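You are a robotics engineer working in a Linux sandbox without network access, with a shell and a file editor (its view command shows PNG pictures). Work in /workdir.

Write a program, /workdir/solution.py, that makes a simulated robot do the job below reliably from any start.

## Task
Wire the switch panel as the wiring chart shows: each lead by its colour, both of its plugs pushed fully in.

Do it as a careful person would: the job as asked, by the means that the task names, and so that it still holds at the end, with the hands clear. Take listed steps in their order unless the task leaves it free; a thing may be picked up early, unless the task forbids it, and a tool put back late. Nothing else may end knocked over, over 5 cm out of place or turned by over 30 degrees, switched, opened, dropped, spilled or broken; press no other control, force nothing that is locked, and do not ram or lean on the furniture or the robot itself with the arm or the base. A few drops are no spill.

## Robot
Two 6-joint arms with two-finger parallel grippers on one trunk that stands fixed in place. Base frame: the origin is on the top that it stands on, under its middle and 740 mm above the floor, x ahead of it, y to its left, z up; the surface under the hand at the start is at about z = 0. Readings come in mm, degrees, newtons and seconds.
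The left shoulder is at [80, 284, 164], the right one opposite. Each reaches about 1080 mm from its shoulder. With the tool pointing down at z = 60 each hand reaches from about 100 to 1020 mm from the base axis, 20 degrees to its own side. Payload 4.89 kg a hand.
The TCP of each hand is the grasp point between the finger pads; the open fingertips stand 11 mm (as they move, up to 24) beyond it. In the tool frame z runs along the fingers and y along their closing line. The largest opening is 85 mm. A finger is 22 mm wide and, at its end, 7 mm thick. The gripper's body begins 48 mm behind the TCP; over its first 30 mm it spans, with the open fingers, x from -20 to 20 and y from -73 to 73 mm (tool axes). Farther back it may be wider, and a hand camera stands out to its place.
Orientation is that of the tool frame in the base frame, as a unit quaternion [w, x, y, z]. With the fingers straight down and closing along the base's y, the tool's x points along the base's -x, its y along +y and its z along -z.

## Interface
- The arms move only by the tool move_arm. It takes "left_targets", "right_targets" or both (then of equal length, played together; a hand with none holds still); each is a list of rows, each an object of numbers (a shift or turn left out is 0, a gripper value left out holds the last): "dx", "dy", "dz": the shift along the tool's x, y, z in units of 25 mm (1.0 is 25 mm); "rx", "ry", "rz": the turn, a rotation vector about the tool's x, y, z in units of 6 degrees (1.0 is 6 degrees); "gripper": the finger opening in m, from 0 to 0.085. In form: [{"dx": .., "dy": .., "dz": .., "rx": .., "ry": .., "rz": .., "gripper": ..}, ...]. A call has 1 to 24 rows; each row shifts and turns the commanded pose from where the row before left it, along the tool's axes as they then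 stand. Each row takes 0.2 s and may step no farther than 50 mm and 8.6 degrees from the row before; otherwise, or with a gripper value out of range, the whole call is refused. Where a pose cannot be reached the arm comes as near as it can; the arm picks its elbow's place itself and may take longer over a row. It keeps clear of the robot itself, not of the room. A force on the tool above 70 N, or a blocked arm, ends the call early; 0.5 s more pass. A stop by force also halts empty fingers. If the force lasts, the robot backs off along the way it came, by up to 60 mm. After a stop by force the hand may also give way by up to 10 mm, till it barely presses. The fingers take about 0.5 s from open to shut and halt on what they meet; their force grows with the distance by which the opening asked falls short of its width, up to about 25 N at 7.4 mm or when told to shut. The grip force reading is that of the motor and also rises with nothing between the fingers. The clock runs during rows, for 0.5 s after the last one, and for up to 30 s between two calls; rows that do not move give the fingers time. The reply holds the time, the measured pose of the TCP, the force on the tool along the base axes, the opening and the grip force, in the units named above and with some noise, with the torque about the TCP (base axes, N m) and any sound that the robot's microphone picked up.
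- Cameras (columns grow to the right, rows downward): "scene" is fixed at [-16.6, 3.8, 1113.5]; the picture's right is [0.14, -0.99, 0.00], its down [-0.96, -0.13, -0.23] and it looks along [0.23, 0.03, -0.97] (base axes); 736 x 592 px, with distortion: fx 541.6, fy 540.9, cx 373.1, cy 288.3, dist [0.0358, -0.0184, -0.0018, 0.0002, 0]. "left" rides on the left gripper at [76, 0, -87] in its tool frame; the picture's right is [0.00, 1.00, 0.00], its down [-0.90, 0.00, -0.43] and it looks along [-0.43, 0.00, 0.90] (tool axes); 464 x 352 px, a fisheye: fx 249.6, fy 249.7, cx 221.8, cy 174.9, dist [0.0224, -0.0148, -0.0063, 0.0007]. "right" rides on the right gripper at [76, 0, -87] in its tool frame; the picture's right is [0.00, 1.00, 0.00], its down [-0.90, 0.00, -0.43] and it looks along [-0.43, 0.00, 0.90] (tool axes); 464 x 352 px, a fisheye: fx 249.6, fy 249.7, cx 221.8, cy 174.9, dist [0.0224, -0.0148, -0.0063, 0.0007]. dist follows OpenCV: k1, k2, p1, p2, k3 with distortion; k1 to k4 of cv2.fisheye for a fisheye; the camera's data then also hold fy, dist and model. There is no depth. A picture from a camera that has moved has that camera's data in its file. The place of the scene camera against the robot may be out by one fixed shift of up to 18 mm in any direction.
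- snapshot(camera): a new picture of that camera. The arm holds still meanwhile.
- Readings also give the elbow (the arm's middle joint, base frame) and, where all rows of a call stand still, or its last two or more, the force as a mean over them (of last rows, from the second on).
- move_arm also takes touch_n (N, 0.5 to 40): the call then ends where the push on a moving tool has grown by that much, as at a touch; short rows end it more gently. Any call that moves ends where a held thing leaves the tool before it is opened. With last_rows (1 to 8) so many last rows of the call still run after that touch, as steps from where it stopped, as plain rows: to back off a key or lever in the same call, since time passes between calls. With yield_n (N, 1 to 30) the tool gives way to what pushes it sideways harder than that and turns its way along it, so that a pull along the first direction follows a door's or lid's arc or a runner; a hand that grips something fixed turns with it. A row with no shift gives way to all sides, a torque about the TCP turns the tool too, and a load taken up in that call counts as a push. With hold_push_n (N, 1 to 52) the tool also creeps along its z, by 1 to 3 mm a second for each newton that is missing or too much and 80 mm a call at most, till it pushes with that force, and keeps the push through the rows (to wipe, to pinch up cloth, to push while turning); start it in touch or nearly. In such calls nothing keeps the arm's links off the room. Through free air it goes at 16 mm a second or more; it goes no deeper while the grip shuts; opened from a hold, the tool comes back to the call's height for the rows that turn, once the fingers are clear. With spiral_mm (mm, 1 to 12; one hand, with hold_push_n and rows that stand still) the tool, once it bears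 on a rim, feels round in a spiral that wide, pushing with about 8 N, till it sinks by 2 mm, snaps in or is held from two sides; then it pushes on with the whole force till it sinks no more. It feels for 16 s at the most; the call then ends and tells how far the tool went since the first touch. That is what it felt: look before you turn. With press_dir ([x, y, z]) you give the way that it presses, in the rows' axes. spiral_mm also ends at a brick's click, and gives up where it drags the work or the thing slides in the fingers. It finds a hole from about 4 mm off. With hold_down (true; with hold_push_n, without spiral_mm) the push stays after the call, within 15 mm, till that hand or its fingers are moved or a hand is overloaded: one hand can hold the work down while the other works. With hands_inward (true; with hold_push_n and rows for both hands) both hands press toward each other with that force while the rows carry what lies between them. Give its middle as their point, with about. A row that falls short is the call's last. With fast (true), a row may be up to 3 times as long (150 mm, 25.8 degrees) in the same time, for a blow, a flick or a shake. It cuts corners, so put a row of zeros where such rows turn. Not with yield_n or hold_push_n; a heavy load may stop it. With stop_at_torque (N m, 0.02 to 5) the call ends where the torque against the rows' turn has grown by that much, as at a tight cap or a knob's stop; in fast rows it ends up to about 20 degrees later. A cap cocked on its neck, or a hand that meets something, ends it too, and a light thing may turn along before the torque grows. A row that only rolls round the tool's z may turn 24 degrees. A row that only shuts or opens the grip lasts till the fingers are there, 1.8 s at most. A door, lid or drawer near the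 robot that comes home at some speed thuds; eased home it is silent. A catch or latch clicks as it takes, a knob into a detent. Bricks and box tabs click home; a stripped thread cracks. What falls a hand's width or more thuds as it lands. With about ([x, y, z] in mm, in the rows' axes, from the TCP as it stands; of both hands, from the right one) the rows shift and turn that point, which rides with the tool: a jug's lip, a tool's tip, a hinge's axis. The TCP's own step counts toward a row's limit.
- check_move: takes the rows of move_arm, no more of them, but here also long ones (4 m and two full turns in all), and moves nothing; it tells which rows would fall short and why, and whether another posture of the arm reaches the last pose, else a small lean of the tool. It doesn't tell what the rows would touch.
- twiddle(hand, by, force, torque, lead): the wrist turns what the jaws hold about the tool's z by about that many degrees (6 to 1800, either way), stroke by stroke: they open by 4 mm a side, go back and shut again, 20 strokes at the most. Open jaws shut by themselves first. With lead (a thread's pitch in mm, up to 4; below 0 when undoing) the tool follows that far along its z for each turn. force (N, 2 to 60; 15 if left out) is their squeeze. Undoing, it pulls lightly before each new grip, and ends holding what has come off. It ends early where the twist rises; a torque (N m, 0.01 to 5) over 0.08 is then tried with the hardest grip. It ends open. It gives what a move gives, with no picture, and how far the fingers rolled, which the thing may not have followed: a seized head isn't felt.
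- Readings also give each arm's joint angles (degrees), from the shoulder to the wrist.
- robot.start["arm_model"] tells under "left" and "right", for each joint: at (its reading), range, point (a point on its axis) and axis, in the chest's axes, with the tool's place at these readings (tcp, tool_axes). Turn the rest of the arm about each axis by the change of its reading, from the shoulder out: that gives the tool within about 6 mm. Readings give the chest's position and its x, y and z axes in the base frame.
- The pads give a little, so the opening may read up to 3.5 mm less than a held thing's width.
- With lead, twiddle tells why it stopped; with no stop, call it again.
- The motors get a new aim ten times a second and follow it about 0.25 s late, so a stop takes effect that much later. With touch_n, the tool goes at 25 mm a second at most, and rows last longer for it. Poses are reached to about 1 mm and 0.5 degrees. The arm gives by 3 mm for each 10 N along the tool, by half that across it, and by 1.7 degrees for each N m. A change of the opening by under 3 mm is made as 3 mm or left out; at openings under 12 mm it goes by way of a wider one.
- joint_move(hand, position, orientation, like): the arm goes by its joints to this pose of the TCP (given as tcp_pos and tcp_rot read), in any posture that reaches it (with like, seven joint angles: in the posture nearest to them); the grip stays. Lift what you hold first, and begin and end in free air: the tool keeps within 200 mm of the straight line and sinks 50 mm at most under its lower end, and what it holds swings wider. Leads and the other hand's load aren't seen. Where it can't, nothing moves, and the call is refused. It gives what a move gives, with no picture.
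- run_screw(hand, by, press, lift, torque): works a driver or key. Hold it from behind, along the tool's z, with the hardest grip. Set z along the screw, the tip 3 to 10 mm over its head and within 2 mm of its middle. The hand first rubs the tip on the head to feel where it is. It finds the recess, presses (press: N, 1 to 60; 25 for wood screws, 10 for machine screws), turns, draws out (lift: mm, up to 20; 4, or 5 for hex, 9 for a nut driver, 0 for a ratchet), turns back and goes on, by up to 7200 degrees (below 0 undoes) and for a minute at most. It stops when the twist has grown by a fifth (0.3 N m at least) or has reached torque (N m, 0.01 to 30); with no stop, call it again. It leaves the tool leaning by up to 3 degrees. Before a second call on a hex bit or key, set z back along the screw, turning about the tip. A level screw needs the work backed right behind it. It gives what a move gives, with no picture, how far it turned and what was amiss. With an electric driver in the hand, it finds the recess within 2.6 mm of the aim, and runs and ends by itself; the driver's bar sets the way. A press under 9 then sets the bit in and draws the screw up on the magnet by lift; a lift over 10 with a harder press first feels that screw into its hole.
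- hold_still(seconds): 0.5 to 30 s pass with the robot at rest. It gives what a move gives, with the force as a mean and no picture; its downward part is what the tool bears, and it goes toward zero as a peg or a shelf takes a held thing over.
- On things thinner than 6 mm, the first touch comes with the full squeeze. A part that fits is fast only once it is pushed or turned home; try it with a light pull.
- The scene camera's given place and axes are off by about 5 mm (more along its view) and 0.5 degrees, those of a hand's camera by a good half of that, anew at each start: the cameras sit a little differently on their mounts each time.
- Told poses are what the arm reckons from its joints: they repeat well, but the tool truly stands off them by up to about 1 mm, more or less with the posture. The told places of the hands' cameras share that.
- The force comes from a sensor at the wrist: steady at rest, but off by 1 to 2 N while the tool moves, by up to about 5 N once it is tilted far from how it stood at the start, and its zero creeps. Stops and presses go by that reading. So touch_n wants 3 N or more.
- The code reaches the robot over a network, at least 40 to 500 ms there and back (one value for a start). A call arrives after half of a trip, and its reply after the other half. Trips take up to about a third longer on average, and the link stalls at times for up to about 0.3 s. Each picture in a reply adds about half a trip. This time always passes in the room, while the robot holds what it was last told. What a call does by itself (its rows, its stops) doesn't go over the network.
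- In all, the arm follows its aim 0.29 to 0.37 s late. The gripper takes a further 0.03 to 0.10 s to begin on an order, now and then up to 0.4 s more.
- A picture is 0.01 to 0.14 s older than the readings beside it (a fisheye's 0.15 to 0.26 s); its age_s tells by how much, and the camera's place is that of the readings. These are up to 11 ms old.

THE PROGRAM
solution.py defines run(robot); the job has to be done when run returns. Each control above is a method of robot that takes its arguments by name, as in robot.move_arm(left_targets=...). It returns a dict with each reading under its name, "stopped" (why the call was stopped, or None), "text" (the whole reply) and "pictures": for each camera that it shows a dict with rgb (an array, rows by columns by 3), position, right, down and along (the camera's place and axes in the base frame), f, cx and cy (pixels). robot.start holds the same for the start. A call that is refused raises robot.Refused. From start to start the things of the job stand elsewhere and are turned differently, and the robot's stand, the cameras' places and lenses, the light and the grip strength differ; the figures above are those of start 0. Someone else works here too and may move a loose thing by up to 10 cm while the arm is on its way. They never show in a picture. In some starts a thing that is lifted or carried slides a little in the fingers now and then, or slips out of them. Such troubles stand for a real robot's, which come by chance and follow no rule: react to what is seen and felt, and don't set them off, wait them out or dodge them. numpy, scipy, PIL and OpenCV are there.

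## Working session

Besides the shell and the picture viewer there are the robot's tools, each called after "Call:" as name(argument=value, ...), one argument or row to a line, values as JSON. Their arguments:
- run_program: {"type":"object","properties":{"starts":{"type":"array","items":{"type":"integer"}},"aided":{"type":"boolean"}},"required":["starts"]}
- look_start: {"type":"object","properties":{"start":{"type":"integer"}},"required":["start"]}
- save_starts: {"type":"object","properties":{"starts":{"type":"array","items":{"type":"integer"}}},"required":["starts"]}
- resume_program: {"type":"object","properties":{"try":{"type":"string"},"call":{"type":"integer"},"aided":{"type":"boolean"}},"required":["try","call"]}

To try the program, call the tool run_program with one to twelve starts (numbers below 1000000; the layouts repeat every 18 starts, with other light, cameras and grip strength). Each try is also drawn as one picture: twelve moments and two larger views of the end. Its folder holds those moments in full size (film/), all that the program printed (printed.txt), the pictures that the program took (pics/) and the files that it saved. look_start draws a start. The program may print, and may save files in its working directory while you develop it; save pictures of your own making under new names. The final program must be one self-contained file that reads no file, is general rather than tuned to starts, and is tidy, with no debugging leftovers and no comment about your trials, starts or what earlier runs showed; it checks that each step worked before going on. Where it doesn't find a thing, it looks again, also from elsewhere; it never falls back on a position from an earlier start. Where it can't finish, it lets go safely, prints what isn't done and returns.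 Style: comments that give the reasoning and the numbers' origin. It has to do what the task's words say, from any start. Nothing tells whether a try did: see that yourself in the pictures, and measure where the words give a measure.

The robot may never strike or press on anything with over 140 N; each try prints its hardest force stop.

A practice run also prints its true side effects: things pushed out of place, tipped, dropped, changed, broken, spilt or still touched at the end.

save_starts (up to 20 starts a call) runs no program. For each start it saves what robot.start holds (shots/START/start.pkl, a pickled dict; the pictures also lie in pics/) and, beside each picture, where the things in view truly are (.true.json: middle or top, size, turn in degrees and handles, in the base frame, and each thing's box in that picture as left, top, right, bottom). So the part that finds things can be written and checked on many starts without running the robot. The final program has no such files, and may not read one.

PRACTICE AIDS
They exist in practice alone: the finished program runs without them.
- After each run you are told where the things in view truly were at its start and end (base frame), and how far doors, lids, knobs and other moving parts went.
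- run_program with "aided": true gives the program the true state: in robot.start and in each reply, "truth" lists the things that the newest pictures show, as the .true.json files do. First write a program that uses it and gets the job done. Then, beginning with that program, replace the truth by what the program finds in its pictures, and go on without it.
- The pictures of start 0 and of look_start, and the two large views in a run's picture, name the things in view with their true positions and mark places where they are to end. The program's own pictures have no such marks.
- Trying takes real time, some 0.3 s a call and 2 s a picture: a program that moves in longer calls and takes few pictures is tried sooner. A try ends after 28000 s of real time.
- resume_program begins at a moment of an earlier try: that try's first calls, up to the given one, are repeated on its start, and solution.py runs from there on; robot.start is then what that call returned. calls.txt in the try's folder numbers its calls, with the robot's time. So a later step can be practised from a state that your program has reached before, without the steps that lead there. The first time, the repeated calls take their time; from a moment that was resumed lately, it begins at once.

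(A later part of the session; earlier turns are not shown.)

```bash
cd /workdir; cat src/d_panel.py src/e_plug.py
```

```text
# ------------------------------------------------------- finding the panel

def ring_match(view, points, pitch):
    """How much each place of a level grid looks like a socket: a brass ring of 11 mm round a dark hole."""
    patch = view.sample(points)
    brass = np.ascontiguousarray(patch[..., 0] - 0.8 * patch[..., 2])
    half = int(round(6.5 / pitch))
    offsets = np.arange(-half, half + 1) * pitch
    radius = np.hypot(offsets[:, None], offsets[None, :])
    ring = (np.tanh((radius - 2.7) / 0.9) - np.tanh((radius - 5.3) / 0.9)).astype(np.float32)
    return np.pad(cv2.matchTemplate(brass, ring, cv2.TM_CCOEFF_NORMED), half)


def find_panel(view):
    """The panel's pose by the pattern of its twelve sockets, or None."""
    xs, ys = np.arange(0.0, 620), np.arange(-400.0, 400)
    match = ring_match(view, grid(xs, ys, SOCKET_TOP), 1.0)
    match = cv2.GaussianBlur(cv2.dilate(np.maximum(match, 0), np.ones((3, 3))), (0, 0), 0.7)
    padded = np.pad(match, 130)
    best, panel = 0.45, None    # the true pattern scores 0.6 or more on average, chance about 0.35
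    for yaw in np.arange(-40.0, 41):
        axes = turn([0, 0, yaw])
        shifts = np.rint(SOCKET_POINTS @ axes.T).astype(int) + 130
        score = sum(padded[i:i + len(xs), j:j + len(ys)] for i, j, _ in shifts) / len(shifts)
        i, j = np.unravel_index(score.argmax(), score.shape)
        if score[i, j] > best:
            best, panel = score[i, j], Pose(np.array([xs[i], ys[j], 0.0]), axes)
    return panel


def sight_sockets(view, panel, reach):
    """The sockets seen within `reach` of where they should be: their numbers and pixels."""
    numbers, pixels = [], []
    pitch = 0.25
    offsets = np.arange(-reach - 6.5, reach + 6.6, pitch)
    for number, point in enumerate(panel.out(SOCKET_POINTS)):
        if not view.shows(point, 12):
            continue
        match = ring_match(view, point + grid(offsets, offsets, 0), pitch)
        i, j = np.unravel_index(match.argmax(), match.shape)
        if match[i, j] > 0.62 and max(abs(offsets[i]), abs(offsets[j])) < reach - pitch:
            place = offsets[[i, j]] + pitch * np.array([vertex(*match[i - 1:i + 2, j]), vertex(*match[i, j - 1:j + 2])])
            numbers.append(number)
            pixels.append(view.project(point + np.r_[place, 0]))
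    return np.array(numbers, int), np.array(pixels).reshape(-1, 2)


def vertex(before, peak, after):
    return 0.5 * (before - after) / (before - 2 * peak + after - 1e-9)


def calibrate(views, panel):
    """Fit the panel's pose and both cameras' mount errors to the sockets in (hand, view) pairs."""
    def unpack(x):
        mounts = {"left": x[3:9], "right": x[9:15]}
        for hand, view in views:
            view.remount(mounts[hand])
        return Pose(np.r_[x[:2], 0], turn([0, 0, x[2]])), mounts

    def misfit(x, sights):
        sockets = unpack(x)[0].out(SOCKET_POINTS)
        errors = [(view.project(sockets[n]) - pixels).ravel() / 0.3 for (_, view), (n, pixels) in zip(views, sights)]
        # The mounts are off by some 2.5 mm and 0.3 degrees.
        return np.concatenate(errors + [x[3:] / np.tile(np.repeat([2.5, 0.3], 3), 2)])

    x = np.r_[panel.p[:2], azimuth_of(panel.R[:, 0]), np.zeros(12)]
    for reach in (10, 3):
        panel = unpack(x)[0]
        sights = [sight_sockets(view, panel, reach) for _, view in views]
        if any(sum(len(n) for (h, _), (n, _) in zip(views, sights) if h == hand) < 12 for hand in HANDS):
            raise Trouble("too few sockets seen")
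        x = least_squares(misfit, x, args=(sights,), loss="soft_l1").x
    return unpack(x)


# ----------------------------------------- finding the chart and the plugs

def tint(rgb):
    """A colour without its brightness: red less green, and green less blue."""
    rgb = np.asarray(rgb, np.float32)
    return (rgb[..., :2] - rgb[..., 1:]) / (rgb.max(-1, keepdims=True) + 15)


# Tints sampled from hand-camera pictures, from shade to overexposure.
TINTS = {
    "brown": [(0.31, 0.15), (0.38, 0.18), (0.45, 0.22)],
    "red": [(0.50, 0.05), (0.62, 0.04), (0.75, 0.04)],
    "orange": [(0.53, 0.30), (0.42, 0.27), (0.39, 0.36), (0.26, 0.33), (0.14, 0.32), (0.04, 0.33)],
    "yellow": [(0.20, 0.62), (0.08, 0.75), (0.12, 0.50), (0.00, 0.62), (0.00, 0.45), (-0.01, 0.30)],
    "blue": [(-0.17, -0.33), (-0.20, -0.45), (-0.28, -0.36), (-0.26, -0.52), (-0.30, -0.22)],
    "purple": [(0.22, -0.30), (0.36, -0.42), (0.34, -0.56), (0.45, -0.53)],
}
# Grey parts, the bench from shade to overexposure, and the circuit board.
DULL_TINTS = [(0, 0), (0.13, 0.18), (0.07, 0.11), (0.01, 0.13), (-0.5, 0.3)]
# Brown has the hue of orange, and orange burns out to yellow. What tells them apart
# is a lying plug's red, green and blue as shares of those of the bench beside it.
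SHARES = {
    "brown": (0.89, 0.55, 0.41), "red": (1.35, 0.44, 0.46), "orange": (1.55, 1.0, 0.55),
    "yellow": (1.5, 1.45, 0.52), "blue": (0.35, 0.78, 1.72), "purple": (0.94, 0.55, 1.47),
}


def nearest(tints, samples):
    return np.linalg.norm(tints[..., None, :] - np.asarray(samples, np.float32), axis=-1).min(-1)


def likeness(rgb, colour):
    """From 0 to 1: how much each pixel has this lead's colour."""
    tints = tint(rgb)
    own, dull = nearest(tints, TINTS[colour]), nearest(tints, DULL_TINTS)
    return np.clip(2 * dull / (dull + own) - 0.5, 0, 1) * np.clip(2 - own / 0.12, 0, 1)


# The colour squares of the chart's legend, in the chart's frame.
LEGEND = {"brown": (0, 191, 71), "red": (0, 191, 47), "blue": (0, 191, 23),
          "orange": (0, -13, 71), "yellow": (0, -13, 47), "purple": (0, -13, 23)}


def find_chart(views, panel):
    """The chart's pose, by the colour squares of its legend, or None."""
    feet = panel.out(grid(np.arange(60.0, 320, 4), np.arange(-240.0, 240, 4), 0))
    maps = [{c: cv2.GaussianBlur(likeness(view.rgb, c), (0, 0), 2) for c in LEGEND} for view in views]
    best, chart = 3.0, None     # more than one column of three has to fit
    for yaw in np.arange(-30.0, 31, 1.5):
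        axes = panel.R @ turn([0, 0, yaw]) @ CHART_LEAN
        score = sum(np.max([view.sample(feet + axes @ square, m[c]) for view, m in zip(views, maps)], 0)
                    for c, square in LEGEND.items())
        if score.max() > best:
            best, chart = score.max(), Pose(feet.reshape(-1, 3)[score.argmax()], axes)
    return chart


Sighting = namedtuple("Sighting", "pose score misfits crowding")


def plug_axes(axis):
    """A plug's frame: z toward the pin, y level."""
    side = unit(np.cross(UP, axis) + (0, 1e-6, 0))
    return np.column_stack([np.cross(side, axis), side, axis])


def colour_misfits(plug, bench):
    """How badly each lead's colour explains a plug's, allowing for gloss, shade and burnt-out channels."""
    gains = np.exp(np.linspace(-0.6, 0.4, 41))[:, None]
    misfits = {}
    for colour, share in SHARES.items():
        red, green, blue = np.log((np.minimum(gains * share * bench, 254) + 30) / (plug + 30)).T
        # Hue is far surer than brightness, so the ratio of red to green counts most.
        errors = [2.5 * (red - green), 0.6 * (blue - green), green, 0.5 * np.log(gains[:, 0])]
        misfits[colour] = float(np.linalg.norm(errors, axis=0).min())
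    return misfits


def lying_plugs(view, panel, chart):
    """All plugs that one picture shows lying on the bench."""
    pitch, level = 1.5, PLUG_WIDTH / 2
    places = grid(np.arange(-60, 700, pitch), np.arange(-650, 650, pitch), level)
    top = view.sample(places)
    sight = places - view.pose.p
    eye, ends = chart.into(view.pose.p), chart.into(places)
    crossing = eye + (ends - eye) * (eye[0] / (eye[0] - ends[..., :1] + 1e-9))
    on_chart = (ends[..., 0] > 0) & (abs(crossing[..., 1]) < CHART_BOX[1][1])
    on_panel = box_distance(panel.into(places)[..., :2], PANEL_LOW, PANEL_HIGH) < 0
    usable = view.shows(places) & (unit(sight)[..., 2] < -0.6) & ~on_chart & ~on_panel
    if usable.sum() < 500:
        return []
    tints = tint(top)
    bench = np.median(tints[usable & (top[..., 1] >= np.median(top[usable][:, 1]))], 0)
    dull = [bench, bench / 2, (0, 0)]
    vivid = cv2.GaussianBlur(nearest(tints, dull), (0, 0), 1.0)
    # A body stays vivid over 7 mm across; a cord does not.
    thick = cv2.GaussianBlur(cv2.erode(vivid, cv2.getStructuringElement(cv2.MORPH_ELLIPSE, (5, 5))), (0, 0), 2.0)
    peaks = usable & (thick > 0.07) & (thick == cv2.dilate(thick, np.ones((9, 9))))

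    along, across = np.arange(-44.0, 31), np.arange(-16.0, 17)
    a, c = along[8:-8, None], abs(across[None, 4:-4])
    half_width = np.interp(a, (-23, -13, -12, 12, 13), (2, 3.8, 6.8, 6.8, -1))
    outline = cv2.GaussianBlur(np.clip(half_width - c + 0.5, 0, 1).astype(np.float32), (0, 0), 1.0)
    frames = [plug_axes(heading(yaw)) for yaw in range(0, 360, 6)]
    patches = np.array([along[:, None, None] * f[:, 2] + across[None, :, None] * f[:, 1] for f in frames])
    found = []
    for place in places[peaks][np.argsort(-thick[peaks])[:30]]:
        colours = view.sample(place + patches)
        own = np.median(tint(colours[0, 41:48, 13:20]).reshape(-1, 2), 0) - bench
        offsets = tint(colours) - bench
        share = offsets @ own / (own @ own)
        aside = np.linalg.norm(offsets - share[..., None] * own, axis=-1)
        member = (np.clip(share, 0, 1) * np.clip(2 - aside / 0.15, 0, 1)).astype(np.float32)
        scores = np.array([cv2.matchTemplate(m, outline, cv2.TM_CCOEFF_NORMED) for m in member])
        k, i, j = np.unravel_index(scores.argmax(), scores.shape)
        pose = Pose(place + frames[k] @ (0, j - 4, i - 8), frames[k])
        body = np.median(colours[k, i + 28:i + 45, j + 9:j + 16].reshape(-1, 3), 0)
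        around = colours.reshape(-1, 3)[::7]
        beside = np.median(around[np.argsort(nearest(tint(around), [bench]))[:len(around) // 2]], 0)
        # Whatever else is vivid where the fingers come down would be trodden on or pinched along.
        sideways = np.arange(-21.0, 22)
        zone = tint(view.sample(pose.out(grid(np.arange(-12.0, 13), sideways, 0)[..., ::-1])))
        foreign = (nearest(zone, dull) > 0.17) & ((unit(zone - bench) @ unit(own) < 0.8) | (abs(sideways) > 10))
        found.append(Sighting(pose, float(scores.max()), colour_misfits(body, beside + 1), float(foreign.mean())))
    # A plug scores 0.9 when it lies free and 0.7 in a heap; bends of cords reach 0.64.
    return distinct([s for s in found if s.score > 0.66 and min(s.misfits.values()) < 0.6])


def distinct(sightings):
    """Of sightings of the same plug, the best."""
    kept = []
    for sighting in sorted(sightings, key=lambda s: 0.3 * min(s.misfits.values()) - s.score):
        if all(np.linalg.norm(sighting.pose.p - other.pose.p) > 11 for other in kept):
            kept.append(sighting)
    return kept


# The body with its rounded edges, and the boot with the start of the cord, as corners of convex shapes.
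BODY_CORNERS = np.array([np.multiply(signs, size) for signs in itertools.product((1, -1), repeat=3)
                         for size in ((6, 4.9, 10.9), (4.9, 6, 10.9), (4.9, 4.9, 12))])
BOOT_CORNERS = np.array([radius * heading(a) + z * UP for a in range(0, 360, 45)
                         for radius, z in ((3.9, -PLUG_FACE), (2.0, PLUG_BOOT - 3))])


def outline_distance(view, plug, pixels, shapes=(BODY_CORNERS, BOOT_CORNERS)):
    """How many pixels each pixel lies outside the plug's outline."""
    distances = []
    for corners in shapes:
        points = view.project(plug.out(corners))
        hull = points[cv2.convexHull(points.astype(np.float32), returnPoints=False)[:, 0]]
        normals = unit(np.roll(hull, -1, 0) - hull)[:, ::-1] * (1, -1)
        distances.append((pixels @ normals.T - (hull * normals).sum(1)).max(1))
    return np.min(distances, 0)


SC = []  #DBG
def rough_plug(colour, views, low, high, decoys=()):
    """The likeliest place and axis of a plug inside a box, from pictures taken at different places."""
    places = np.stack(np.meshgrid(*[np.arange(a, b + 1, 2.5) for a, b in zip(low, high)], indexing="ij"), -1)
    maps = [likeness(view.rgb, colour) for view in views]
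    scores = []
    for view, image in zip(views, maps):
        scale = view.focal[0] / np.linalg.norm(np.add(low, high) / 2 - view.pose.p)
        blob = cv2.GaussianBlur(image, (0, 0), 4.5 * scale) - cv2.GaussianBlur(image, (0, 0), 18 * scale)
        scores.append(view.sample(places, blob))
    score = np.min(scores, 0) + 0.5 * np.mean(scores, 0)
    for decoy in decoys:
        score[np.linalg.norm(places - decoy, axis=-1) < 20] = 0
    SC.append(score.max())  #DBG
    if score.max() < 0.4:    # a plug gives 0.7 to 1, a cord 0.3
        return None
    centre = places.reshape(-1, 3)[score.argmax()]
    # Along the true axis the body, boot and cord are coloured and the pin is not.
    stations = np.array([-30, -25, -20, -15, -10, -5, 5, 10, 17, 21])
    weights = np.array([0.5, 1, 1, 1, 1, 1, 1, 1, -1.5, -1.5])
    axes = np.array([np.cos(dip) * heading(a) - np.sin(dip) * UP for dip in np.radians(np.arange(-24, 90, 6))
                     for a in np.arange(0, 360, 6 / np.cos(dip))])
    points = centre + axes[:, None] * stations[:, None]
    fit = sum(view.sample(points, cv2.GaussianBlur(image, (0, 0), 1.5)) @ weights for view, image in zip(views, maps))
    return Pose(centre, plug_axes(axes[fit.argmax()]))


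def plug_pixels(view, plug, colour, learn):
    """The pixels round a plug, how much each is part of it and how sure that is.

    With `learn` a pixel is judged by the colours that lie well inside and outside of the outline near it.
    """
    ends = view.project(plug.out(np.vstack([BODY_CORNERS, BOOT_CORNERS])))
    low = np.maximum(ends.min(0) - 9, 0).astype(int)
    high = np.minimum(ends.max(0) + 9, view.rgb.shape[1::-1]).astype(int)
    if (high - low < 20).any():
        raise Trouble("the plug is out of the picture")
    pixels = np.stack(np.meshgrid(np.arange(low[0], high[0]), np.arange(low[1], high[1])), -1).reshape(-1, 2)
    outside = outline_distance(view, plug, pixels)
    from_body = outline_distance(view, plug, pixels, (BODY_CORNERS,))
    near, far = (np.linalg.norm(pixels - view.project(plug.out(UP * z)), axis=1) for z in (PLUG_BOOT + 2, PLUG_BOOT))
    keep = (outside < 7) & ((near < far) | (from_body < 1))
    pixels, outside = pixels[keep], outside[keep]
    rgb = view.rgb[pixels[:, 1], pixels[:, 0]].astype(np.float32)
    member = likeness(rgb, colour)
    # Glare burns a face out to white, so white may be either.
    weight = np.interp(rgb.min(1) / np.percentile(view.rgb, 99.9), (0.72, 0.85), (1, 0.25))
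    inner, outer = outside < -1.5, outside > 2.5
    if learn and min(inner.sum(), outer.sum()) > 20:
        traits = np.column_stack([tint(rgb), 0.25 * np.log(rgb.max(1) + 15), 0.003 * pixels])
        own, rest = (cKDTree(traits[part]).query(traits, [8])[0][:, 0] for part in (inner, outer))
        member = np.clip(1.8 * rest / (rest + own) - 0.4, 0, 1)
        weight *= np.clip((rest + own) / 0.25, 0, 1)
    return pixels.astype(float), member, weight


def fit_plug(colour, views, plug, rolls=(0,)):
    """Fit a plug's pose to its outlines. Also gives their mean blank share."""
    def moved(x, start):
        return start.then(Pose(x[:3], turn(x[3:6])))

    def misfit(x, start, data):
        pose = moved(x, start)
        # x[6] swells the outline: colour bleeds a little across an edge.
        return np.concatenate([weight * (0.5 - 0.5 * np.tanh((outline_distance(view, pose, pixels) - x[6]) / 1.3) - member)
                               for view, (pixels, member, weight) in zip(views, data)] + [x[:6] * 0.01, x[6:] * 2])

    for learn, tries in ((False, (0,)), (True, rolls), (True, (0,))):
        data = [plug_pixels(view, plug, colour, learn) for view in views]
        starts = [plug.then(Pose(np.zeros(3), turn([0, 0, roll]))) for roll in tries]
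        fits = [least_squares(misfit, np.zeros(7), args=(start, data), loss="soft_l1", f_scale=0.3, max_nfev=25,
                              x_scale=(1, 1, 1, 4, 4, 8, 0.5), ftol=1e-4) for start in starts]
        fit, start = min(zip(fits, starts), key=lambda pair: pair[0].cost)
        plug = moved(fit.x, start)
    return plug, float(np.mean([blank_share(view, plug, colour) for view in views]))


def blank_share(view, plug, colour):
    """The share of the plug's outline that surely shows something else."""
    pixels, member, weight = plug_pixels(view, plug, colour, False)
    return float(np.mean((weight * (1 - member) > 0.6)[outline_distance(view, plug, pixels) < 0]))


def standing_out(view, seated, colour):
    """How far a plug stands above its seated pose; infinite if no plug of this colour is there."""
    if not view.shows(seated.p, 30):
        return np.inf
    lifts, lift = np.arange(-4, 12.1, 0.25), 0.0
    for learn in (False, True):
        pixels, member, weight = plug_pixels(view, seated.shifted(UP * lift), colour, learn)
        lift = min(lifts, key=lambda z: weight * (member - 0.5) @ np.tanh(outline_distance(view, seated.shifted(UP * z), pixels)))
    return lift if blank_share(view, seated.shifted(UP * lift), colour) < 0.45 else np.inf
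```

```bash
cd /workdir; sed -n 1,360p src/f_job.py
```

```text
# ------------------------------------------------------------------ the job

# A plug as it is held for plugging in, in the tool frame: 30 degrees off the fingers, so that
# the cord passes the palm, and so far out that the fingertips end 5.5 mm above the socket and
# cannot pin another cord (4 mm) down.
GRASP = Pose(np.array([4.5, 0.0, 19.7]), turn([0, 30, 0]))
# An opening that passes a plug with 5 mm a side and spares its neighbours.
AJAR = 22.0
# The side to which a hand leans: away from the other hand, or out from the panel.
OWN_SIDE = {"left": 90.0, "right": 270.0}
OUTWARD = {"MAINS": 90.0, "SWITCH": 180.0, "CUT-OUT": 180.0, "MOTOR": 270.0, "BOARD": 0.0}
# The inner sockets go first, while no loop lies over them.
ORDER = ("red", "orange", "blue", "purple", "brown", "yellow")
# A picture puts a plug that is home up to 3.5 mm too high.
SEEN_HOME = 4.0
# Ways to hold a hand for looking down, as (azimuth, pitch), the best first.
STANCES = [(azimuth, pitch) for azimuth in (180, 130, 230, 80, 280) for pitch in (10, 25, 40)]


def hanging_offset(axis):
    """Where a lead's free plug hangs from the held one, whose pin points along `axis` (measured)."""
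    rise = np.degrees(np.arcsin(-axis[2]))
    return (heading(azimuth_of(-axis)) * np.interp(rise, (-30, 0, 50, 70), (31, 55, 51, 45))
            - UP * np.interp(rise, (-30, 0, 50, 70), (277, 257, 224, 210)))


def leaning(azimuth, angle):
    """The turn that leans an upright hand toward `azimuth`."""
    return turn(angle * heading(azimuth + 90))


def between_pads(plug):
    """A plug's pose in the tool frame once the closing fingers have centred and squared it."""
    return Pose(plug.p * (1, 0, 1), turn([0, np.degrees(np.arctan2(plug.R[0, 2], plug.R[2, 2])), 0]))


def drawn_back(pose, distance):
    return pose.shifted(-distance * pose.R[:, 2])


def grasp_from_above(sighting, flip, pitch, lean):
    """The tool pose for a lying plug: as deep as the bench allows, or a cord that lies under the fingers."""
    plug = sighting.pose
    axes = tool_axes(azimuth_of(plug.R[:, 2]) + flip, pitch) @ turn([lean, 0, 0])
    corner = 8 * abs(axes[2, 0]) + 12 * abs(axes[2, 1])      # how far a slanted fingertip reaches lower
    return placing(FINGERTIP, plug.p + UP * (corner - (1.2 if sighting.crowding > 0.02 else 2.8)), axes)


class Wirer:
    def __init__(self, robot):
        self.rig = Rig(robot)
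        self.lying = {colour: [] for colour in ORDER}   # the leads still to wire, and their plugs as last seen
        self.held = {}          # for each hand its plug, in the tool frame
        self.widths = {}        # and the opening with which it holds it
        self.ready = set()      # the hands that hold theirs fit for plugging in
        self.station = None     # where the free plug of the lead in hand hangs
        self.fell = None        # the place under the hand that last lost a lead
        self.plugged = {}       # for each wired socket, the hand and the pose that wired it
        self.doubtful = set()   # the sockets where a plug was heard to come loose
        self.failures = 0       # with the lead in hand, slips not counted
        self.random = np.random.default_rng(0)

    def whim(self):
        """Noise on the merit of a choice, so that a plan that failed is not repeated just so."""
        return self.random.uniform(0, 4 * max(0, self.failures))

    # -- looking

    def vantage(self, hand, point, distance, stances=STANCES):
        """A picture of the point from the first stance that the arm has room for."""
        rig = self.rig
        for azimuth, pitch in stances:
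            goals = {hand: aiming(point, distance, tool_axes(azimuth, pitch)), OTHER[hand]: rig.parking(OTHER[hand])}
            if rig.clearance(goals) > 10 and rig.best_route(goals)[1] > min(0, rig.clearance(rig.poses()) - 1):
                rig.travel(goals, rest=3)
                return [(hand, rig.look(hand))]
        return []

    def look_at(self, point, stances=STANCES):
        hand = "left" if point[1] > 0 else "right"
        return self.vantage(hand, point, 280, stances) or self.vantage(OTHER[hand], point, 280, stances)

    def survey(self):
        """Find the panel and the chart, and calibrate both hand cameras on the sockets."""
        rig = self.rig
        rig.move({h: pose.shifted(UP * max(0, 340 - pose.p[2])) for h, pose in rig.poses().items()})
        views = []
        for hand, x, y in (("right", 330, 0), ("left", 330, 0), ("right", 260, -100), ("left", 260, 100)):
            for _, view in self.vantage(hand, (x, y, 0), 420, [(180, 0), (180, 10)]):
                views.append((hand, view))
                rig.panel = rig.panel or find_panel(view)
            rig.chart = rig.panel and find_chart([view for _, view in views], rig.panel)
            if rig.chart:
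                break
        else:
            raise Trouble("the panel and its chart were not found")
        for hand in ("right", "left"):
            # Views from different sides part the mount's error from the panel's place.
            for swing, pitch, distance in ((60, 10, 230), (0, -15, 230), (-90, -15, 260)):
                stances = [(180 + SIDE[hand] * swing, p) for p in (pitch, 0, 10)]
                views += self.vantage(hand, rig.panel.out((-35, 0, SOCKET_TOP)), distance, stances)
        rig.panel, rig.mount = calibrate(views, rig.panel)
        keep('cal', (tuple(rig.panel), rig.mount, tuple(rig.chart)))  #DBG
        note('calibrated', [h[0] for h, _ in views], rig.panel.p)  #DBG

    def sort_out(self, views):
        """The lying plugs in these pictures, by lead."""
        rig = self.rig
        sightings = distinct([s for _, view in views for s in lying_plugs(view, rig.panel, rig.chart)])
        slots = 2 * list(self.lying)

        def cost(sighting, colour):
            away = min([np.linalg.norm(sighting.pose.p - s.pose.p) for s in self.lying[colour]], default=100)
            return sighting.misfits[colour] + 0.15 * min(1, away / 200) + max(0, 0.85 - sighting.score)

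        # A lead has two plugs and tends to be where it was: that settles doubtful hues.
        # The spare columns take what is no plug of a lead still to wire.
        costs = [[cost(s, colour) for colour in slots] + [0.55] * len(sightings) for s in sightings]
        found = {colour: [] for colour in self.lying}
        for i, j in zip(*linear_sum_assignment(costs)) if sightings else ():
            if j < len(slots):
                found[slots[j]].append(sightings[i])
        return found

    def search(self, wanted):
        """Look over the bench, farther and farther, until a plug of each wanted lead is plainly seen."""
        x, y, _ = self.rig.panel.p
        views = []
        for places in ([(x + 40, 260, y), (170, 200, 0)], [(70, 150, 0), (x - 40, 400, 0), (x + 120, 330, 0)],
                       [(x + 90, 90, y), (x - 150, 60, y), (x - 40, 220, y), (x + 60, 480, y)]):
            for hand in HANDS:
                for ahead, aside, middle in places:
                    views += self.vantage(hand, (ahead, middle + SIDE[hand] * aside, 0), 330)
            found = self.sort_out(views)
            if all(any(s.score > 0.8 for s in found[colour]) for colour in wanted):
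                break
        self.lying = found
        note('search', [c[:3] + ''.join(' %.2f/%.2f/%.2f' % (s.score, s.misfits[c], s.crowding) for s in v) for c, v in found.items()])  #DBG

    def sight_fallen(self, colour, place):
        """A plug that lies askew or on the panel, fitted to pictures from three sides."""
        views = [view for azimuth, pitch in ((180, 20), (110, -20), (250, -20))
                 for _, view in self.look_at(place, [(azimuth + a, pitch * p) for p in (1, 0.4, -1) for a in (0, 30, -30)])]
        decoys = [*self.rig.panel.out(DECOYS), *map(self.seat, self.plugged)]
        plug = len(views) > 1 and rough_plug(colour, views, place + (-130, -130, 5), place + (130, 130, 65), decoys)
        if plug:
            plug, blank = fit_plug(colour, views, plug, (0, 45))
            note('fallen', plug.p, plug.R[:, 2], blank, truth(self.rig, colour, plug))  #DBG
            if blank < 0.3:
                return [Sighting(plug.shifted(UP * max(0, PLUG_WIDTH / 2 - plug.p[2])), 0.7, {}, 0.05)]
        return []

    def locate(self, colour):
        """Look afresh where the lead was; search the bench if it is gone from there, and last of all the panel."""
        places = [s.pose.p for s in self.lying[colour]] or [p for p in [self.fell] if p is not None]
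        if places:
            self.lying[colour] = self.sort_out(self.look_at(np.mean(places, 0)))[colour]
        if not self.lying[colour]:
            self.search([colour])
        for place in places[:1] + list(self.rig.panel.out([(-30, 80, 0), (-30, -80, 0)])):
            self.lying[colour] = self.lying[colour] or self.sight_fallen(colour, place * (1, 1, 0))
        if not self.lying[colour]:
            raise Trouble("not found")

    # -- what the hands hold

    def take(self, hand, plug):
        self.held[hand] = between_pads(plug.seen_from(self.rig.pose(hand)))
        self.widths[hand] = self.rig.width(hand)

    def release(self, hands, opening):
        self.rig.grip({hand: opening for hand in hands})
        self.held = {hand: plug for hand, plug in self.held.items() if hand not in hands}
        self.ready -= set(hands)

    def slipping(self):
        """The hands whose fingers have closed farther: they hold nothing now, or only the cord."""
        return [hand for hand in self.held if self.rig.width(hand) < self.widths[hand] - 1.5]

    def check_hold(self):
        if self.slipping():
            raise Trouble("a plug slipped out of the fingers")

    def take_stock(self):
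        """Feel what the hands still hold after a setback. Says whether something had slipped."""
        self.rig.wait(1)
        hands = self.slipping()
        for hand in hands:
            self.ready.discard(hand)
            self.widths[hand] = self.rig.width(hand)
            if self.widths[hand] < 1.5:     # a cord reads 2 mm
                self.fell = self.rig.pose(hand).p * (1, 1, 0)
                del self.held[hand]
        return bool(hands)

    # -- taking a lead up

    def plan_pick(self, colour):
        """The hand, the plug and the way to grasp it with the most room."""
        rig, options = self.rig, []
        # Only if need be do the fingers feel their way down on the panel or close beside it.
        for roof in (PLUG_ROOF, -20):
            for sighting, hand, *style in itertools.product(self.lying[colour], HANDS, (0, 180),
                                                            (0, 20, -20, 35, -35), (0, 15, -15)):
                grasp, (flip, pitch, lean) = grasp_from_above(sighting, *style), style
                room = min(rig.clearance({hand: grasp.shifted(UP * z), OTHER[hand]: rig.parking(OTHER[hand])},
                                         roof, {hand: AJAR}) for z in (0, 30, 70))
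                merit = (min(room, 20) - 0.03 * flip - 0.3 * abs(pitch) - 0.9 * abs(lean) - 300 * sighting.crowding
                         + 100 * min(0, sighting.score - 0.85) + 0.02 * SIDE[hand] * sighting.pose.p[1])
                if room > 2:
                    options.append((merit + self.whim(), hand, sighting, style, roof))
            if options:
                note('pick', colour, [(o[0], o[1], o[2].pose.p, *o[3:]) for o in [max(options, key=lambda o: o[0])]], [(s.score, s.crowding) for s in self.lying[colour]])  #DBG
                return max(options, key=lambda option: option[0])[1:]
        raise Trouble("no room to pick it up")

    def pick(self, colour):
        """Take one of the lead's plugs as it lies."""
        rig = self.rig
        self.locate(colour)
        hand, sighting, style, roof = self.plan_pick(colour)
        rig.grip({hand: AJAR})
        hover = grasp_from_above(sighting, *style).shifted(UP * 70)
        rig.travel({hand: hover, OTHER[hand]: rig.parking(OTHER[hand])}, roof, rest=3)
        # Someone may have moved the lead while the arm was on its way.
        view, plug = rig.look(hand), sighting.pose
        seen = [s for s in self.sort_out([(hand, view)])[colour]
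                if np.linalg.norm(s.pose.p - plug.p) < 8 and s.pose.R[:, 2] @ plug.R[:, 2] > 0.95]
        if not seen and blank_share(view, plug, colour) > 0.35:
            raise Trouble("the plug is no longer where it was")
        if seen:
            sighting = sighting._replace(pose=Pose(seen[0].pose.p, plug.R))
        grasp = grasp_from_above(sighting, *style)
        rig.move({hand: grasp.shifted(UP * 30)}, step=20 if roof > 0 else 5, touch_n=8)
        if not rig.feel({hand: grasp}, 6):
            if rig.pose(hand).p[2] > grasp.p[2] + 4:
                raise Trouble("something lies under the fingers")
            rig.shift(hand, [1.5 * UP])
        rig.grip({hand: 0})
        note('  width', rig.width(hand))  #DBG
        if not PLUG_WIDTH - 2 < rig.width(hand) < PLUG_WIDTH + 6:
            rig.grip({hand: AJAR})
            raise Trouble("the fingers missed the plug")
        self.take(hand, sighting.pose)
        self.lying[colour] = []
        rig.move({hand: hover}, step=15)

    def elbow_room(self, points):
        """How far these places on the bench are from the leads that lie there, each 140 mm long behind its plugs."""
        spots = [s.pose.out(-back * UP) for sightings in self.lying.values() for s in sightings for back in (0, 70, 140)]
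        return min([80.0] + [np.linalg.norm((point - spot)[:2]) for point in points for spot in spots])

    def holding(self, plug, station, azimuth):
        """The pose of an upright hand with this plug in it that has the lead's free plug hang at the station."""
        axes = tool_axes(azimuth)
        return placing(plug.p, station - hanging_offset(axes @ plug.R[:, 2]), axes)

    def plan_station(self, hand, tidiness):
        """A place beside the panel where either hand has room to catch a plug that hangs from the other."""
        rig, other, options = self.rig, OTHER[hand], []
        here = rig.pose(hand).p
        # The cord is to leave the fingers toward the other hand, which then has the most room.
        azimuth = OWN_SIDE[hand] + (180 if self.held[hand].R[0, 2] < 0 else 0)
        for x, y, swing in itertools.product((320, 360, 400, 440, 480), (255, 290, 325, -255, -290, -325), (0, 35, -35)):
            station = np.array([x, rig.panel.p[1] + y, 140.0])
            first = self.holding(self.held[hand], station, azimuth + swing)
            second = self.holding(GRASP, station, OWN_SIDE[other])
            room = min(rig.clearance({h: pose, OTHER[h]: placing(FINGERTIP, station, tool_axes(OWN_SIDE[OTHER[h]] + d, -40))},
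                                     PLUG_ROOF) for h, pose in ((hand, first), (other, second)) for d in (-45, 0, 45))
            across_panel = y * (here[1] - rig.panel.p[1]) < 0
            merit = (min(room, 30) + min(room, 10) - 0.04 * np.linalg.norm((station - here)[:2]) - 0.1 * abs(swing)
                     - 15 * across_panel + tidiness * self.elbow_room([station]))
            options.append((merit + self.whim(), station, first))
        note('station', max(options, key=lambda option: option[0])[:2])  #DBG
        return max(options, key=lambda option: option[0])[1:]

    def hang(self, hand, tidiness=0.04):
        """Lift the lead clear and let it hang at a station, with the other hand standing by."""
        rig, other = self.rig, OTHER[hand]
        self.station, goal = self.plan_station(hand, tidiness)
        here = rig.pose(hand)
        if goal.p[2] - here.p[2] > 60:
            # As straight up as the arm's own shoulder allows, so that the lead is not dragged.
            rig.travel({other: rig.parking(other)}, PLUG_ROOF)
            lifts = [here.shifted((goal.p - here.p) * (share, share, 1)) for share in (0, 0.15, 0.3, 0.5, 0.75, 1)]
            rig.travel({hand: max(lifts, key=lambda p: min(8, rig.route_clearance([{hand: p}], 0)))}, 0, step=25)
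        stand_by = placing(FINGERTIP, self.station + 70 * (heading(OWN_SIDE[other]) + UP), tool_axes(OWN_SIDE[other], -30))
        rig.travel({hand: goal, other: stand_by}, step=25, step_turn=7)

    def sight_hanging(self, colour, hand):
        """The hanging plug's pose and the pictures that gave it. They only agree once it hangs still."""
        rig, station = self.rig, self.station
        fans = [[aiming(station, 190, tool_axes(OWN_SIDE[hand] + middle + swing, -30), 25) for swing in (-32, 32, 0)]
                for middle in (0, -15, 15, -30, 30)]
        fans.sort(key=lambda fan: -self.whim() - min(15, *(rig.clearance({**rig.poses(), hand: p}) for p in fan)))
        for fan, seconds, reach in zip(fans, (2, 6), ((45, 45, 45), (70, 70, 70))):
            rig.wait(seconds)
            views = []
            for stance in fan:
                self.check_hold()
                rig.travel({hand: stance}, rest=3)
                views.append(rig.look(hand))
            plug = rough_plug(colour, views, station - reach, station + reach)
            note('catch', hand, plug and (plug.p - station, plug.R[:, 2]))  #DBG
            if plug is not None:
                plug, blank = fit_plug(colour, views, plug, (0, 30, 60))
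                note('  fit', plug.p - station, plug.R[:, 2], azimuth_of(plug.R[:, 1]) % 90, blank, truth(rig, colour, plug))  #DBG
                if blank < 0.27:    # a still plug leaves 0.1, or 0.2 in glare
                    return plug, views
        raise Trouble("no plug was seen to hang still")

    def catch(self, colour, hand):
        """Take the hanging plug by two faces, fit for plugging in."""
        rig = self.rig
        rig.grip({hand: 60})
        plug, views = self.sight_hanging(colour, hand)

        def grasp(plug, back=0.0):
            return placing(GRASP.p + back * UP, plug.p, plug.R @ GRASP.R.T)

        def room(plug):
            return rig.route_clearance([{hand: grasp(plug, 40)}, {hand: grasp(plug)}], PLUG_ROOF)

        plug = max((plug.then(Pose(np.zeros(3), turn([0, 0, roll]))) for roll in range(0, 360, 90)),
                   key=lambda p: min(room(p), 20) + 20 * p.R[:, 0] @ heading(OWN_SIDE[hand]))
        if room(plug) < 3:
            raise Trouble("no room to catch the plug")
        rig.grip({hand: 40})
        for back in (40, 0):
            rig.move({hand: grasp(plug, back)}, step=15, rest=3)
            views.append(rig.look(hand))
            plug, blank = fit_plug(colour, views, plug)
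            note('  fit', plug.p - self.station, plug.R[:, 2], azimuth_of(plug.R[:, 1]) % 90, blank, truth(rig, colour, plug))  #DBG
            if blank > 0.3 or self.slipping():
                break
        else:
            rig.move({hand: grasp(plug)})
            rig.grip({hand: 0})
            rig.look(hand)  #DBG
            note('  width', rig.width(hand), plug.seen_from(rig.pose(hand)).p, truth(rig, colour, plug))  #DBG
        if abs(rig.width(hand) - PLUG_WIDTH) > 2:
            rig.grip({hand: 60})
            rig.move({hand: grasp(plug, 60)}, step=15)
            raise Trouble("the plug was not caught by its faces")
        self.take(hand, plug)
        self.ready.add(hand)

    def abreast(self):
        """Both hands side by side over the station, leaning apart, the cord in a low arch between them."""
        def axes(hand):
            flipped = self.held[hand].R[0, 2] < 0
            azimuth = azimuth_of(self.rig.pose(hand).R[:, 0]) if flipped else OWN_SIDE[hand]
            return leaning(OWN_SIDE[hand], 30) @ tool_axes(azimuth)

        return {h: placing(self.held[h].p, self.station + 75 * heading(OWN_SIDE[h]) + 120 * UP, axes(h)) for h in HANDS}

    def hand_over(self, giver):
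        """Bring the giver's plug to where it will hang from the other hand, so that it barely swings, and let go."""
        rig, taker = self.rig, OTHER[giver]
        middle, aside = self.abreast(), heading(OWN_SIDE[giver])
```

```bash
cd /workdir; sed -n 361,700p src/f_job.py; cat src/y_debug.py
```

```text
        routes = []
        # A cord that leaves on the camera's side would hook on it unless the hand leans farther away.
        for more in (28, 18, 8) if self.held[giver].R[0, 2] < 0 else (0,):
            low = placing(self.held[giver].p, self.station + 12 * aside + 22 * UP, leaning(OWN_SIDE[giver], more) @ middle[giver].R)
            routes.append([middle, {taker: self.holding(self.held[taker], self.station, OWN_SIDE[taker]), giver: low},
                           {giver: low.shifted(60 * aside + 30 * UP)}])
        route = max(routes, key=lambda route: min(8, rig.route_clearance(route, PLUG_ROOF)))
        note('hand_over', [rig.route_clearance(r, PLUG_ROOF) for r in routes])  #DBG
        if rig.route_clearance(route, PLUG_ROOF) < 0:
            raise Trouble("no room to hand the lead over")
        for leg in route[:2]:
            rig.move(leg, step=20, step_turn=6, rest=2)
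            self.check_hold()
        self.release([giver], 34)
        rig.wait(1.5)
        rig.move(route[2], step=10)

    def take_both(self, colour):
        """From whatever the hands hold now, get a plug into each, fit for plugging in."""
        if not self.held:
            self.pick(colour)
        if len(self.held) == 1:
            holder, = self.held
            self.hang(holder)
            self.catch(colour, OTHER[holder])
        for hand in HANDS:
            self.check_hold()
            if hand not in self.ready:
                self.hand_over(hand)
                self.catch(colour, hand)
        self.check_hold()

    def lay_down(self):
        """Lay the lead in hand out on a free stretch of the bench."""
        rig = self.rig
        if len(self.held) == 2:
            self.hand_over(min(HANDS, key=self.widths.get))
        hand, = self.held
        self.hang(hand, tidiness=0.4)
        rig.travel({OTHER[hand]: rig.parking(OTHER[hand])})
        here, start = rig.pose(hand), self.station * (1, 1, 0)

        def route(end):
            # The free plug lands first. A held plug's pin may stand 20 mm out beyond the fingertips.
            return [{hand: here.shifted(-130 * UP)}] + [{hand: placing(FINGERTIP, end + z * UP, here.R)} for z in (130, 26)]

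        ends = [start + length * heading(azimuth) for length in (150, 70) for azimuth in range(0, 360, 30)]
        end = max(ends, key=lambda end: 10 * min(10, rig.route_clearance(route(end))) + self.elbow_room([end, (start + end) / 2])
                  - 0.1 * np.linalg.norm(end - rig.panel.p) + 0.2 * np.linalg.norm(end - start))
        for leg in route(end):
            rig.move(leg, step=15)
        self.release([hand], 40)
        self.fell = (start + end) / 2
        self.withdraw()

    # -- plugging in

    def seat(self, socket):
        """The middle of a plug that is fully in this socket."""
        return self.rig.panel.out((*SOCKETS[socket], SOCKET_TOP + PLUG_FACE))

    def outward(self, socket):
        return self.rig.panel.R @ heading(OUTWARD[socket.split()[0]])

    def approach(self, sockets, seated, out, top):
        """Down outside of the sockets and then in from the side, which sweeps other cords off them."""
        # The pin's tip stays 10 mm above the heat sink and ends 8 mm above the socket.
        return [{h: pose.shifted(UP * up + aside * self.outward(sockets[h])) for h, pose in seated.items()}
                for up, aside in ((top, out), (60, out), (26, out), (20, 0))]

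    def plan_carry(self, colour):
        """Each hand's socket, its pose with the plug seated, and the route there."""
        rig, options = self.rig, []
        for pair in itertools.permutations(WIRING[colour]):
            sockets, choices = dict(zip(HANDS, pair)), []
            for hand in HANDS:
                plug, seat = self.held[hand], self.seat(sockets[hand])
                # Leaning out from the panel avoids cords; leaning apart leaves the lead untwisted.
                best = azimuth_of(self.outward(sockets[hand]) + unit(seat - self.seat(sockets[OTHER[hand]])))
                poses = [(s, placing(plug.p, seat, tool_axes(best + s) @ plug.R.T)) for s in range(-135, 136, 15)]
                choices.append([(swing, pose) for swing, pose in poses if rig.clearance({hand: pose}, 0) > 8])
            for (a, left), (b, right) in itertools.product(*choices):
                seated = {"left": left, "right": right}
                room = rig.clearance(seated, 0)
                if room > 8:
                    merit = min(room, 20) - 0.1 * np.hypot(a, b) + self.whim() / 2
                    options += [(merit + 0.15 * out, sockets, seated, out) for out in (30, 15, 0)]
        for merit, sockets, seated, out in sorted(options, key=lambda option: -option[0])[:300]:
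            route = [self.abreast()] + self.approach(sockets, seated, out, 160)
            room = rig.route_clearance(route + [{h: seated[h]} for h in HANDS], 0, hopeless=0)
            if room >= min(8, rig.clearance(rig.poses(), 0) - 1):
                note('carry', merit, list(sockets.values()), [azimuth_of(g.R[:, 0]) for g in seated.values()], out, room)  #DBG
                return sockets, seated, route
        raise Trouble("no clear way to the sockets")

    def carry(self, route):
        for leg in route[:-2]:
            self.rig.move(leg, step=25, step_turn=6, rest=2)
            self.check_hold()
        for leg in route[-2:]:
            if not self.rig.feel(leg, 8):
                raise Trouble("something is in the way over the panel")
        self.check_hold()

    def press_home(self, hand, idle):
        """Push a started plug till it sinks no more, then take the load off."""
        rig = self.rig
        axes = rig.pose(hand).R
        # The pin has 0.4 mm of play and cocks in its hole, most easily in the plane of the pads,
        # where the plug pivots; a wiggle carries it through straight again and again.
        phases = np.r_[np.arange(17) * np.pi / 4, 0, 0]
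        wiggle = np.outer(1.5 * np.sin(phases), unit(axes[:, 2] * (1, 1, 0))) + np.outer(0.8 * np.sin(phases / 2), axes[:, 1])
        for count, push in enumerate((20, 22, 24, 26)):    # it takes about 10 N, and slides in the fingers from about 35
            before = rig.pose(hand).p[2]
            rig.shift(hand, wiggle, hold_push_n=push, press_dir=[float(v) for v in -axes[2]])
            note('    press', rig.pose(hand).p - self.aim, rig.force(hand) - idle, rig.sounds)  #DBG
            if count and before - rig.pose(hand).p[2] < 0.25 and "snap" in rig.sounds:
                break
        for _ in range(2):      # the arm gives by some 0.2 mm a newton
            rig.shift(hand, [(rig.force(hand) - idle) * (0.15, 0.15, 0.24)] * 3)

    def insert(self, hand, seated):
        """Push the held plug in from above its socket. Says whether it snapped home and stayed."""
        rig = self.rig
        idle = rig.force(hand)
        rig.sounds.clear()
        above = seated.p + 15 * UP - rig.pose(hand).p       # the pin's tip is then 3 mm over the socket
        rig.shift(hand, np.outer((0.4, 0.7, 1, 1), above), touch_n=8)
        if not rig.state["stopped"]:
            rig.shift(hand, np.outer(np.linspace(1, 8, 6), -UP))
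        note('    start', rig.pose(hand).p - seated.p, rig.force(hand) - idle)  #DBG
        if rig.state["stopped"] or (rig.force(hand) - idle)[2] > 12:    # a pin in its hole meets 5 N here, one on the rim 18
            rig.shift(hand, np.zeros((3, 3)), hold_push_n=14, spiral_mm=5, press_dir=[float(v) for v in -seated.R[2]])
            note('    spiral', rig.pose(hand).p - seated.p, rig.force(hand) - idle)  #DBG
        self.press_home(hand, idle)
        return rig.sounds[-1:] == ["snap"]

    def plug_in(self, hand, socket, seated):
        """Insert the plug; if it stays out, a cord may lie under it, so sweep in again from farther out."""
        rig = self.rig
        colour = [c for c in WIRING if socket in WIRING[c]][0]; self.aim = seated.p  #DBG
        for sweeps in ((45, 30, 15, 0), (15, 0), ()):
            rig.look(hand)  #DBG
            note('plug_in', hand, socket, azimuth_of(seated.R[:, 0]), truth(rig, colour, rig.pose(hand).then(self.held[hand])))  #DBG
            home = self.insert(hand, seated)
            rig.look(hand)  #DBG
            note('  in', home, truth(rig, colour, Pose(self.seat(socket), np.diag([1, -1, -1]))))  #DBG
            self.check_hold()
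            if home:
                return
            if sweeps:
                routes = [[{hand: rig.pose(hand).shifted(30 * UP)}] + self.approach({hand: socket}, {hand: seated}, out, 70)
                          for out in sweeps]
                route = max(routes, key=lambda route: min(6, rig.route_clearance(route, 0)))
                rig.move(route[0], step=4)
                self.carry(route[1:])
        self.ready.discard(hand)
        raise Trouble(f"the plug did not go into {socket}")

    def draw_out(self, hand):
        """Draw an open hand out from between the cords. Says whether it came free."""
        rig = self.rig

        def clearest(poses):
            return {hand: max(poses, key=lambda pose: min(6, rig.route_clearance([{hand: pose}], 0)))}

        for _ in range(3):
            # At the end of this pull the knuckles are above the reach of any loop.
            start = rig.pose(hand)
            idle = np.array(rig.state[hand + "_wrist_torque"])
            if rig.feel(clearest([drawn_back(start, back).shifted(up * UP) for back, up in ((75, 0), (40, 30), (0, 65))]), 5):
                return True
            # A loop has caught behind a knuckle. The torque tells which; leaning that way slips it off.
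            side = np.sign((rig.state[hand + "_wrist_torque"] - idle) @ start.R[:, 0]) * start.R[:, 1]
            rig.move({hand: start}, step=8)
            rig.move(clearest([placing(FINGERTIP, start.out(FINGERTIP) + 6 * UP, leaning(azimuth_of(side), lean) @ start.R)
                               for lean in (22, 12, 0)]), step=5, step_turn=4)
        return False

    def let_go(self):
        """Open just enough to pass the seated plugs, and take the hands away."""
        rig, hands = self.rig, list(self.held)
        self.release(hands, AJAR)
        rig.feel({hand: drawn_back(rig.pose(hand), 28) for hand in hands}, 8)
        # A hand that is still caught has more room to lean once the other one is up.
        for hand in [hand for hand in hands if not self.draw_out(hand)]:
            self.draw_out(hand)
        for h in hands: rig.look(h)  #DBG
        self.withdraw()

    def withdraw(self):
        """Raise hands that are low, which also draws a plug that they hold."""
        rig = self.rig
        for height, step in ((110, 8), (160, 20)):
            low = {h: pose.shifted(UP * (height - pose.p[2])) for h, pose in rig.poses().items() if pose.p[2] < height - 20}
            if low:
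                rig.move(low, step=step)

    def wire(self, colour):
        """Take the lead and plug it in. After a setback, go on from what the hands then hold."""
        rig, stuck = self.rig, 0
        self.failures = 0
        for _ in range(14):
            with reported(f"{colour} lead"):
                self.withdraw()
                if stuck > 1:       # the hold itself may be at fault, so begin afresh
                    stuck = 0
                    self.lay_down()
                self.take_both(colour)
                sockets, seated, route = self.plan_carry(colour)
                self.carry(route)
                for hand in HANDS:
                    self.plug_in(hand, sockets[hand], seated[hand])
                self.plugged.update({sockets[hand]: (hand, rig.pose(hand)) for hand in HANDS})
                del self.lying[colour]
                self.let_go()
            if colour not in self.lying:
                self.doubtful.update(WIRING[colour] if "pop" in rig.sounds else ())
                return
            own_fault = not self.take_stock()
            self.failures += own_fault
            stuck = stuck + own_fault if self.held else 0
            if self.failures > 5:
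                break
        self.put_away()

    def put_away(self):
        """Empty the hands: by laying the lead down, and only if that cannot be done by opening them."""
        for _ in range(3):
            with reported("putting a lead down"):
                self.take_stock()
                self.withdraw()
                if self.held:
                    self.lay_down()
        if self.held:
            self.release(list(self.held), AJAR)

    # -- checking

    def seated_plug(self, socket):
        return Pose(self.seat(socket), tool_axes(azimuth_of(self.plugged[socket][1].R[:, 0])))

    def inspect(self):
        """How far each plug stands out of its socket, as seen from its side of the panel."""
        lifts = dict.fromkeys(self.plugged, np.inf)
        # Cords hide plugs in part, so one that seems to be out gets more looks.
        for side, swing in itertools.product(sorted(set(OUTWARD.values())), (0, 35, -35)):
            plugs = {socket: colour for colour in WIRING for socket in WIRING[colour]
                     if OUTWARD[socket.split()[0]] == side and lifts.get(socket, 0) > SEEN_HOME}
            if plugs:
                azimuth = azimuth_of(self.rig.panel.R[:, 0]) + side + swing
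                stances = [(azimuth + more, pitch) for pitch in (-30, -20, -10) for more in (0, 20, -20, 40, -40)]
                for _, view in self.look_at(np.mean([self.seat(socket) for socket in plugs], 0), stances):
                    for socket, colour in plugs.items():
                        lifts[socket] = min(lifts[socket], standing_out(view, self.seated_plug(socket), colour))
        note('inspect', list(lifts.values()))  #DBG
        return lifts

    def regrip(self, socket, lift):
        """Grip the plug in this socket again. Says whether one is there."""
        rig = self.rig
        hand, pose = self.plugged[socket]
        pose = pose.shifted(UP * (min(lift, 7) if SEEN_HOME < lift < np.inf else 2))
        self.aim = pose.p  #DBG
        rig.grip({hand: AJAR + 4})
        hover = max([drawn_back(pose, back).shifted(up * UP) for back, up in ((110, 0), (65, 40), (28, 70))],
                    key=lambda hover: min(8, rig.clearance({hand: hover}, 0)))
        rig.travel({hand: hover, OTHER[hand]: rig.parking(OTHER[hand])})
        if rig.feel({hand: drawn_back(pose, 28)}, 6) and rig.feel({hand: pose}, 6):
            rig.grip({hand: 0})
        note('regrip', socket, rig.width(hand))  #DBG
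        self.take(hand, self.seated_plug(socket))
        if abs(rig.width(hand) - PLUG_WIDTH) > 2:
            self.let_go()
        return hand in self.held

    def mend(self):
        """Press doubtful plugs home. If one has come out, take hold of its lead and name it."""
        lifts = self.inspect()
        suspects = self.doubtful | {socket for socket, lift in lifts.items() if lift > SEEN_HOME}
        self.doubtful = suspects & set(self.plugged)
        for colour, sockets in WIRING.items():
            for socket, other in sorted(itertools.permutations(sockets), key=lambda pair: -lifts.get(pair[0], 0)):
                if socket not in self.doubtful:
                    continue
                if not self.regrip(socket, lifts[socket]):
                    self.regrip(other, lifts[other])
                    del self.plugged[socket], self.plugged[other]
                    self.doubtful -= set(sockets)
                    self.lying[colour], self.fell = [], self.seat(socket)
                    return colour
                hand, = self.held
                self.press_home(hand, self.rig.force(hand))
                self.let_go()
                self.doubtful.remove(socket)
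        return None

    def work(self):
        self.survey()
        self.search(ORDER)
        turns = dict.fromkeys(ORDER, 0)

        def urgency(colour):
            """A lead whose plugs lie under another's cord, or that has failed, waits for the others."""
            return turns[colour], max(0.03, min([s.crowding for s in self.lying[colour]], default=1))

        while True:
            waiting = [colour for colour in self.lying if turns[colour] < 2]
            colour = self.mend() if self.doubtful or not waiting else None
            colour = colour or min(waiting, key=urgency, default=None)
            if colour is None or turns[colour] > 2:
                return
            turns[colour] += 1
            self.wire(colour)


def run(robot):
    wirer = Wirer(robot)
    with reported("stopped early"):
        wirer.work()
    with reported("clearing the hands"):
        if wirer.held:
            wirer.put_away()
        wirer.withdraw()
        wirer.rig.travel({hand: wirer.rig.parking(hand) for hand in HANDS})
    faults = [f"the {colour} lead is not wired" for colour in wirer.lying]
    faults += [f"the plug in {socket} may not be fully in" for socket in sorted(wirer.doubtful)]
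    print("Not done: " + "; ".join(faults) if faults else "All six leads are wired.")


import pickle
np.set_printoptions(precision=1, suppress=True, linewidth=200)
LAST = {}
def fmt(a):
    if isinstance(a, (float, np.floating)): return '%.2f' % a
    if isinstance(a, np.ndarray): return '[' + ' '.join(('%.2f' if abs(a).max() <= 1.0 else '%.1f') % v for v in a.ravel()) + ']' if a.size else '[]'
    if isinstance(a, (list, tuple)): return '(' + ' '.join(fmt(v) for v in a) + ')'
    return str(a)
def note(*a): print('#%d' % LAST.get('n', 0), ' '.join(fmt(v) for v in a))
def keep(name, what): pickle.dump(what, open(name + '.pkl', 'wb'))
def truth(rig, colour, plug):
    t = [x for x in (LAST.get('truth') or []) if x['name'] == colour + ' plug']
    if not t: return ''
    x = min(t, key=lambda x: np.linalg.norm(np.array(x['centre']) - plug.p))
    return 'TRUE d=%s tilt %s yaw %s' % (fmt(np.array(x['centre']) - plug.out(UP)), x.get('tilt'), x.get('yaw'))
class Spy:
    def __init__(self, robot): self._r = robot
    def __getattr__(self, name):
        f = getattr(self._r, name)
        if name in ('start', 'Refused'): return f
        def call(**k):
            r = f(**k); LAST['n'] = LAST.get('n', 0) + 1
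            if r.get('truth'): LAST['truth'] = r['truth']['things'] if isinstance(r['truth'], dict) else r['truth']
            if name == 'snapshot':
                p = dict(r['pictures'][k['camera']]); p['rgb'] = cv2.imencode('.png', p['rgb'])[1]
                LOG.append((LAST['n'], k['camera'], p, {a: b for a, b in (LAST.get('state') or {}).items() if a not in ('pictures', 'text')}, LAST.get('truth')))
            else:
                LAST['state'] = r
                if r.get('stopped'): note('      STOP', r['stopped'][:110])
                for l in r['text'].splitlines():
                    if 'heard' in l and 'snap' not in l: note('      ' + l)
            return r
        return call
LOG = []
MARKS = {}
def marked(name):
    f = getattr(Wirer, name)
    def g(self, *a, **k):
        with np.printoptions(precision=6, threshold=10**6):
            MARKS.setdefault((LAST.get('n', 0), name), (repr(({k: v for k, v in vars(self).items() if k not in ('rig', 'random') and 'View' not in repr(v)},
                {k: v for k, v in vars(self.rig).items() if k not in ('robot', 'state', 'arms')}, a, self.rig.robot.start.get('arm_model'))), {a: b for a, b in self.rig.state.items() if a != 'pictures'}))
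        return f(self, *a, **k)
    setattr(Wirer, name, g)
for name in ('wire', 'pick', 'hang', 'catch', 'hand_over', 'plan_carry', 'plug_in', 'let_go', 'mend'):
    if hasattr(Wirer, name): marked(name)
_run = run
def run(robot):
    try: _run(Spy(robot))
    except Exception:
        import traceback; print(traceback.format_exc()[-900:])
    keep('log', LOG); keep('marks', MARKS)
    print('end at', LAST['state'].get('time_s'), '\n' + ' ' * 3000)
```

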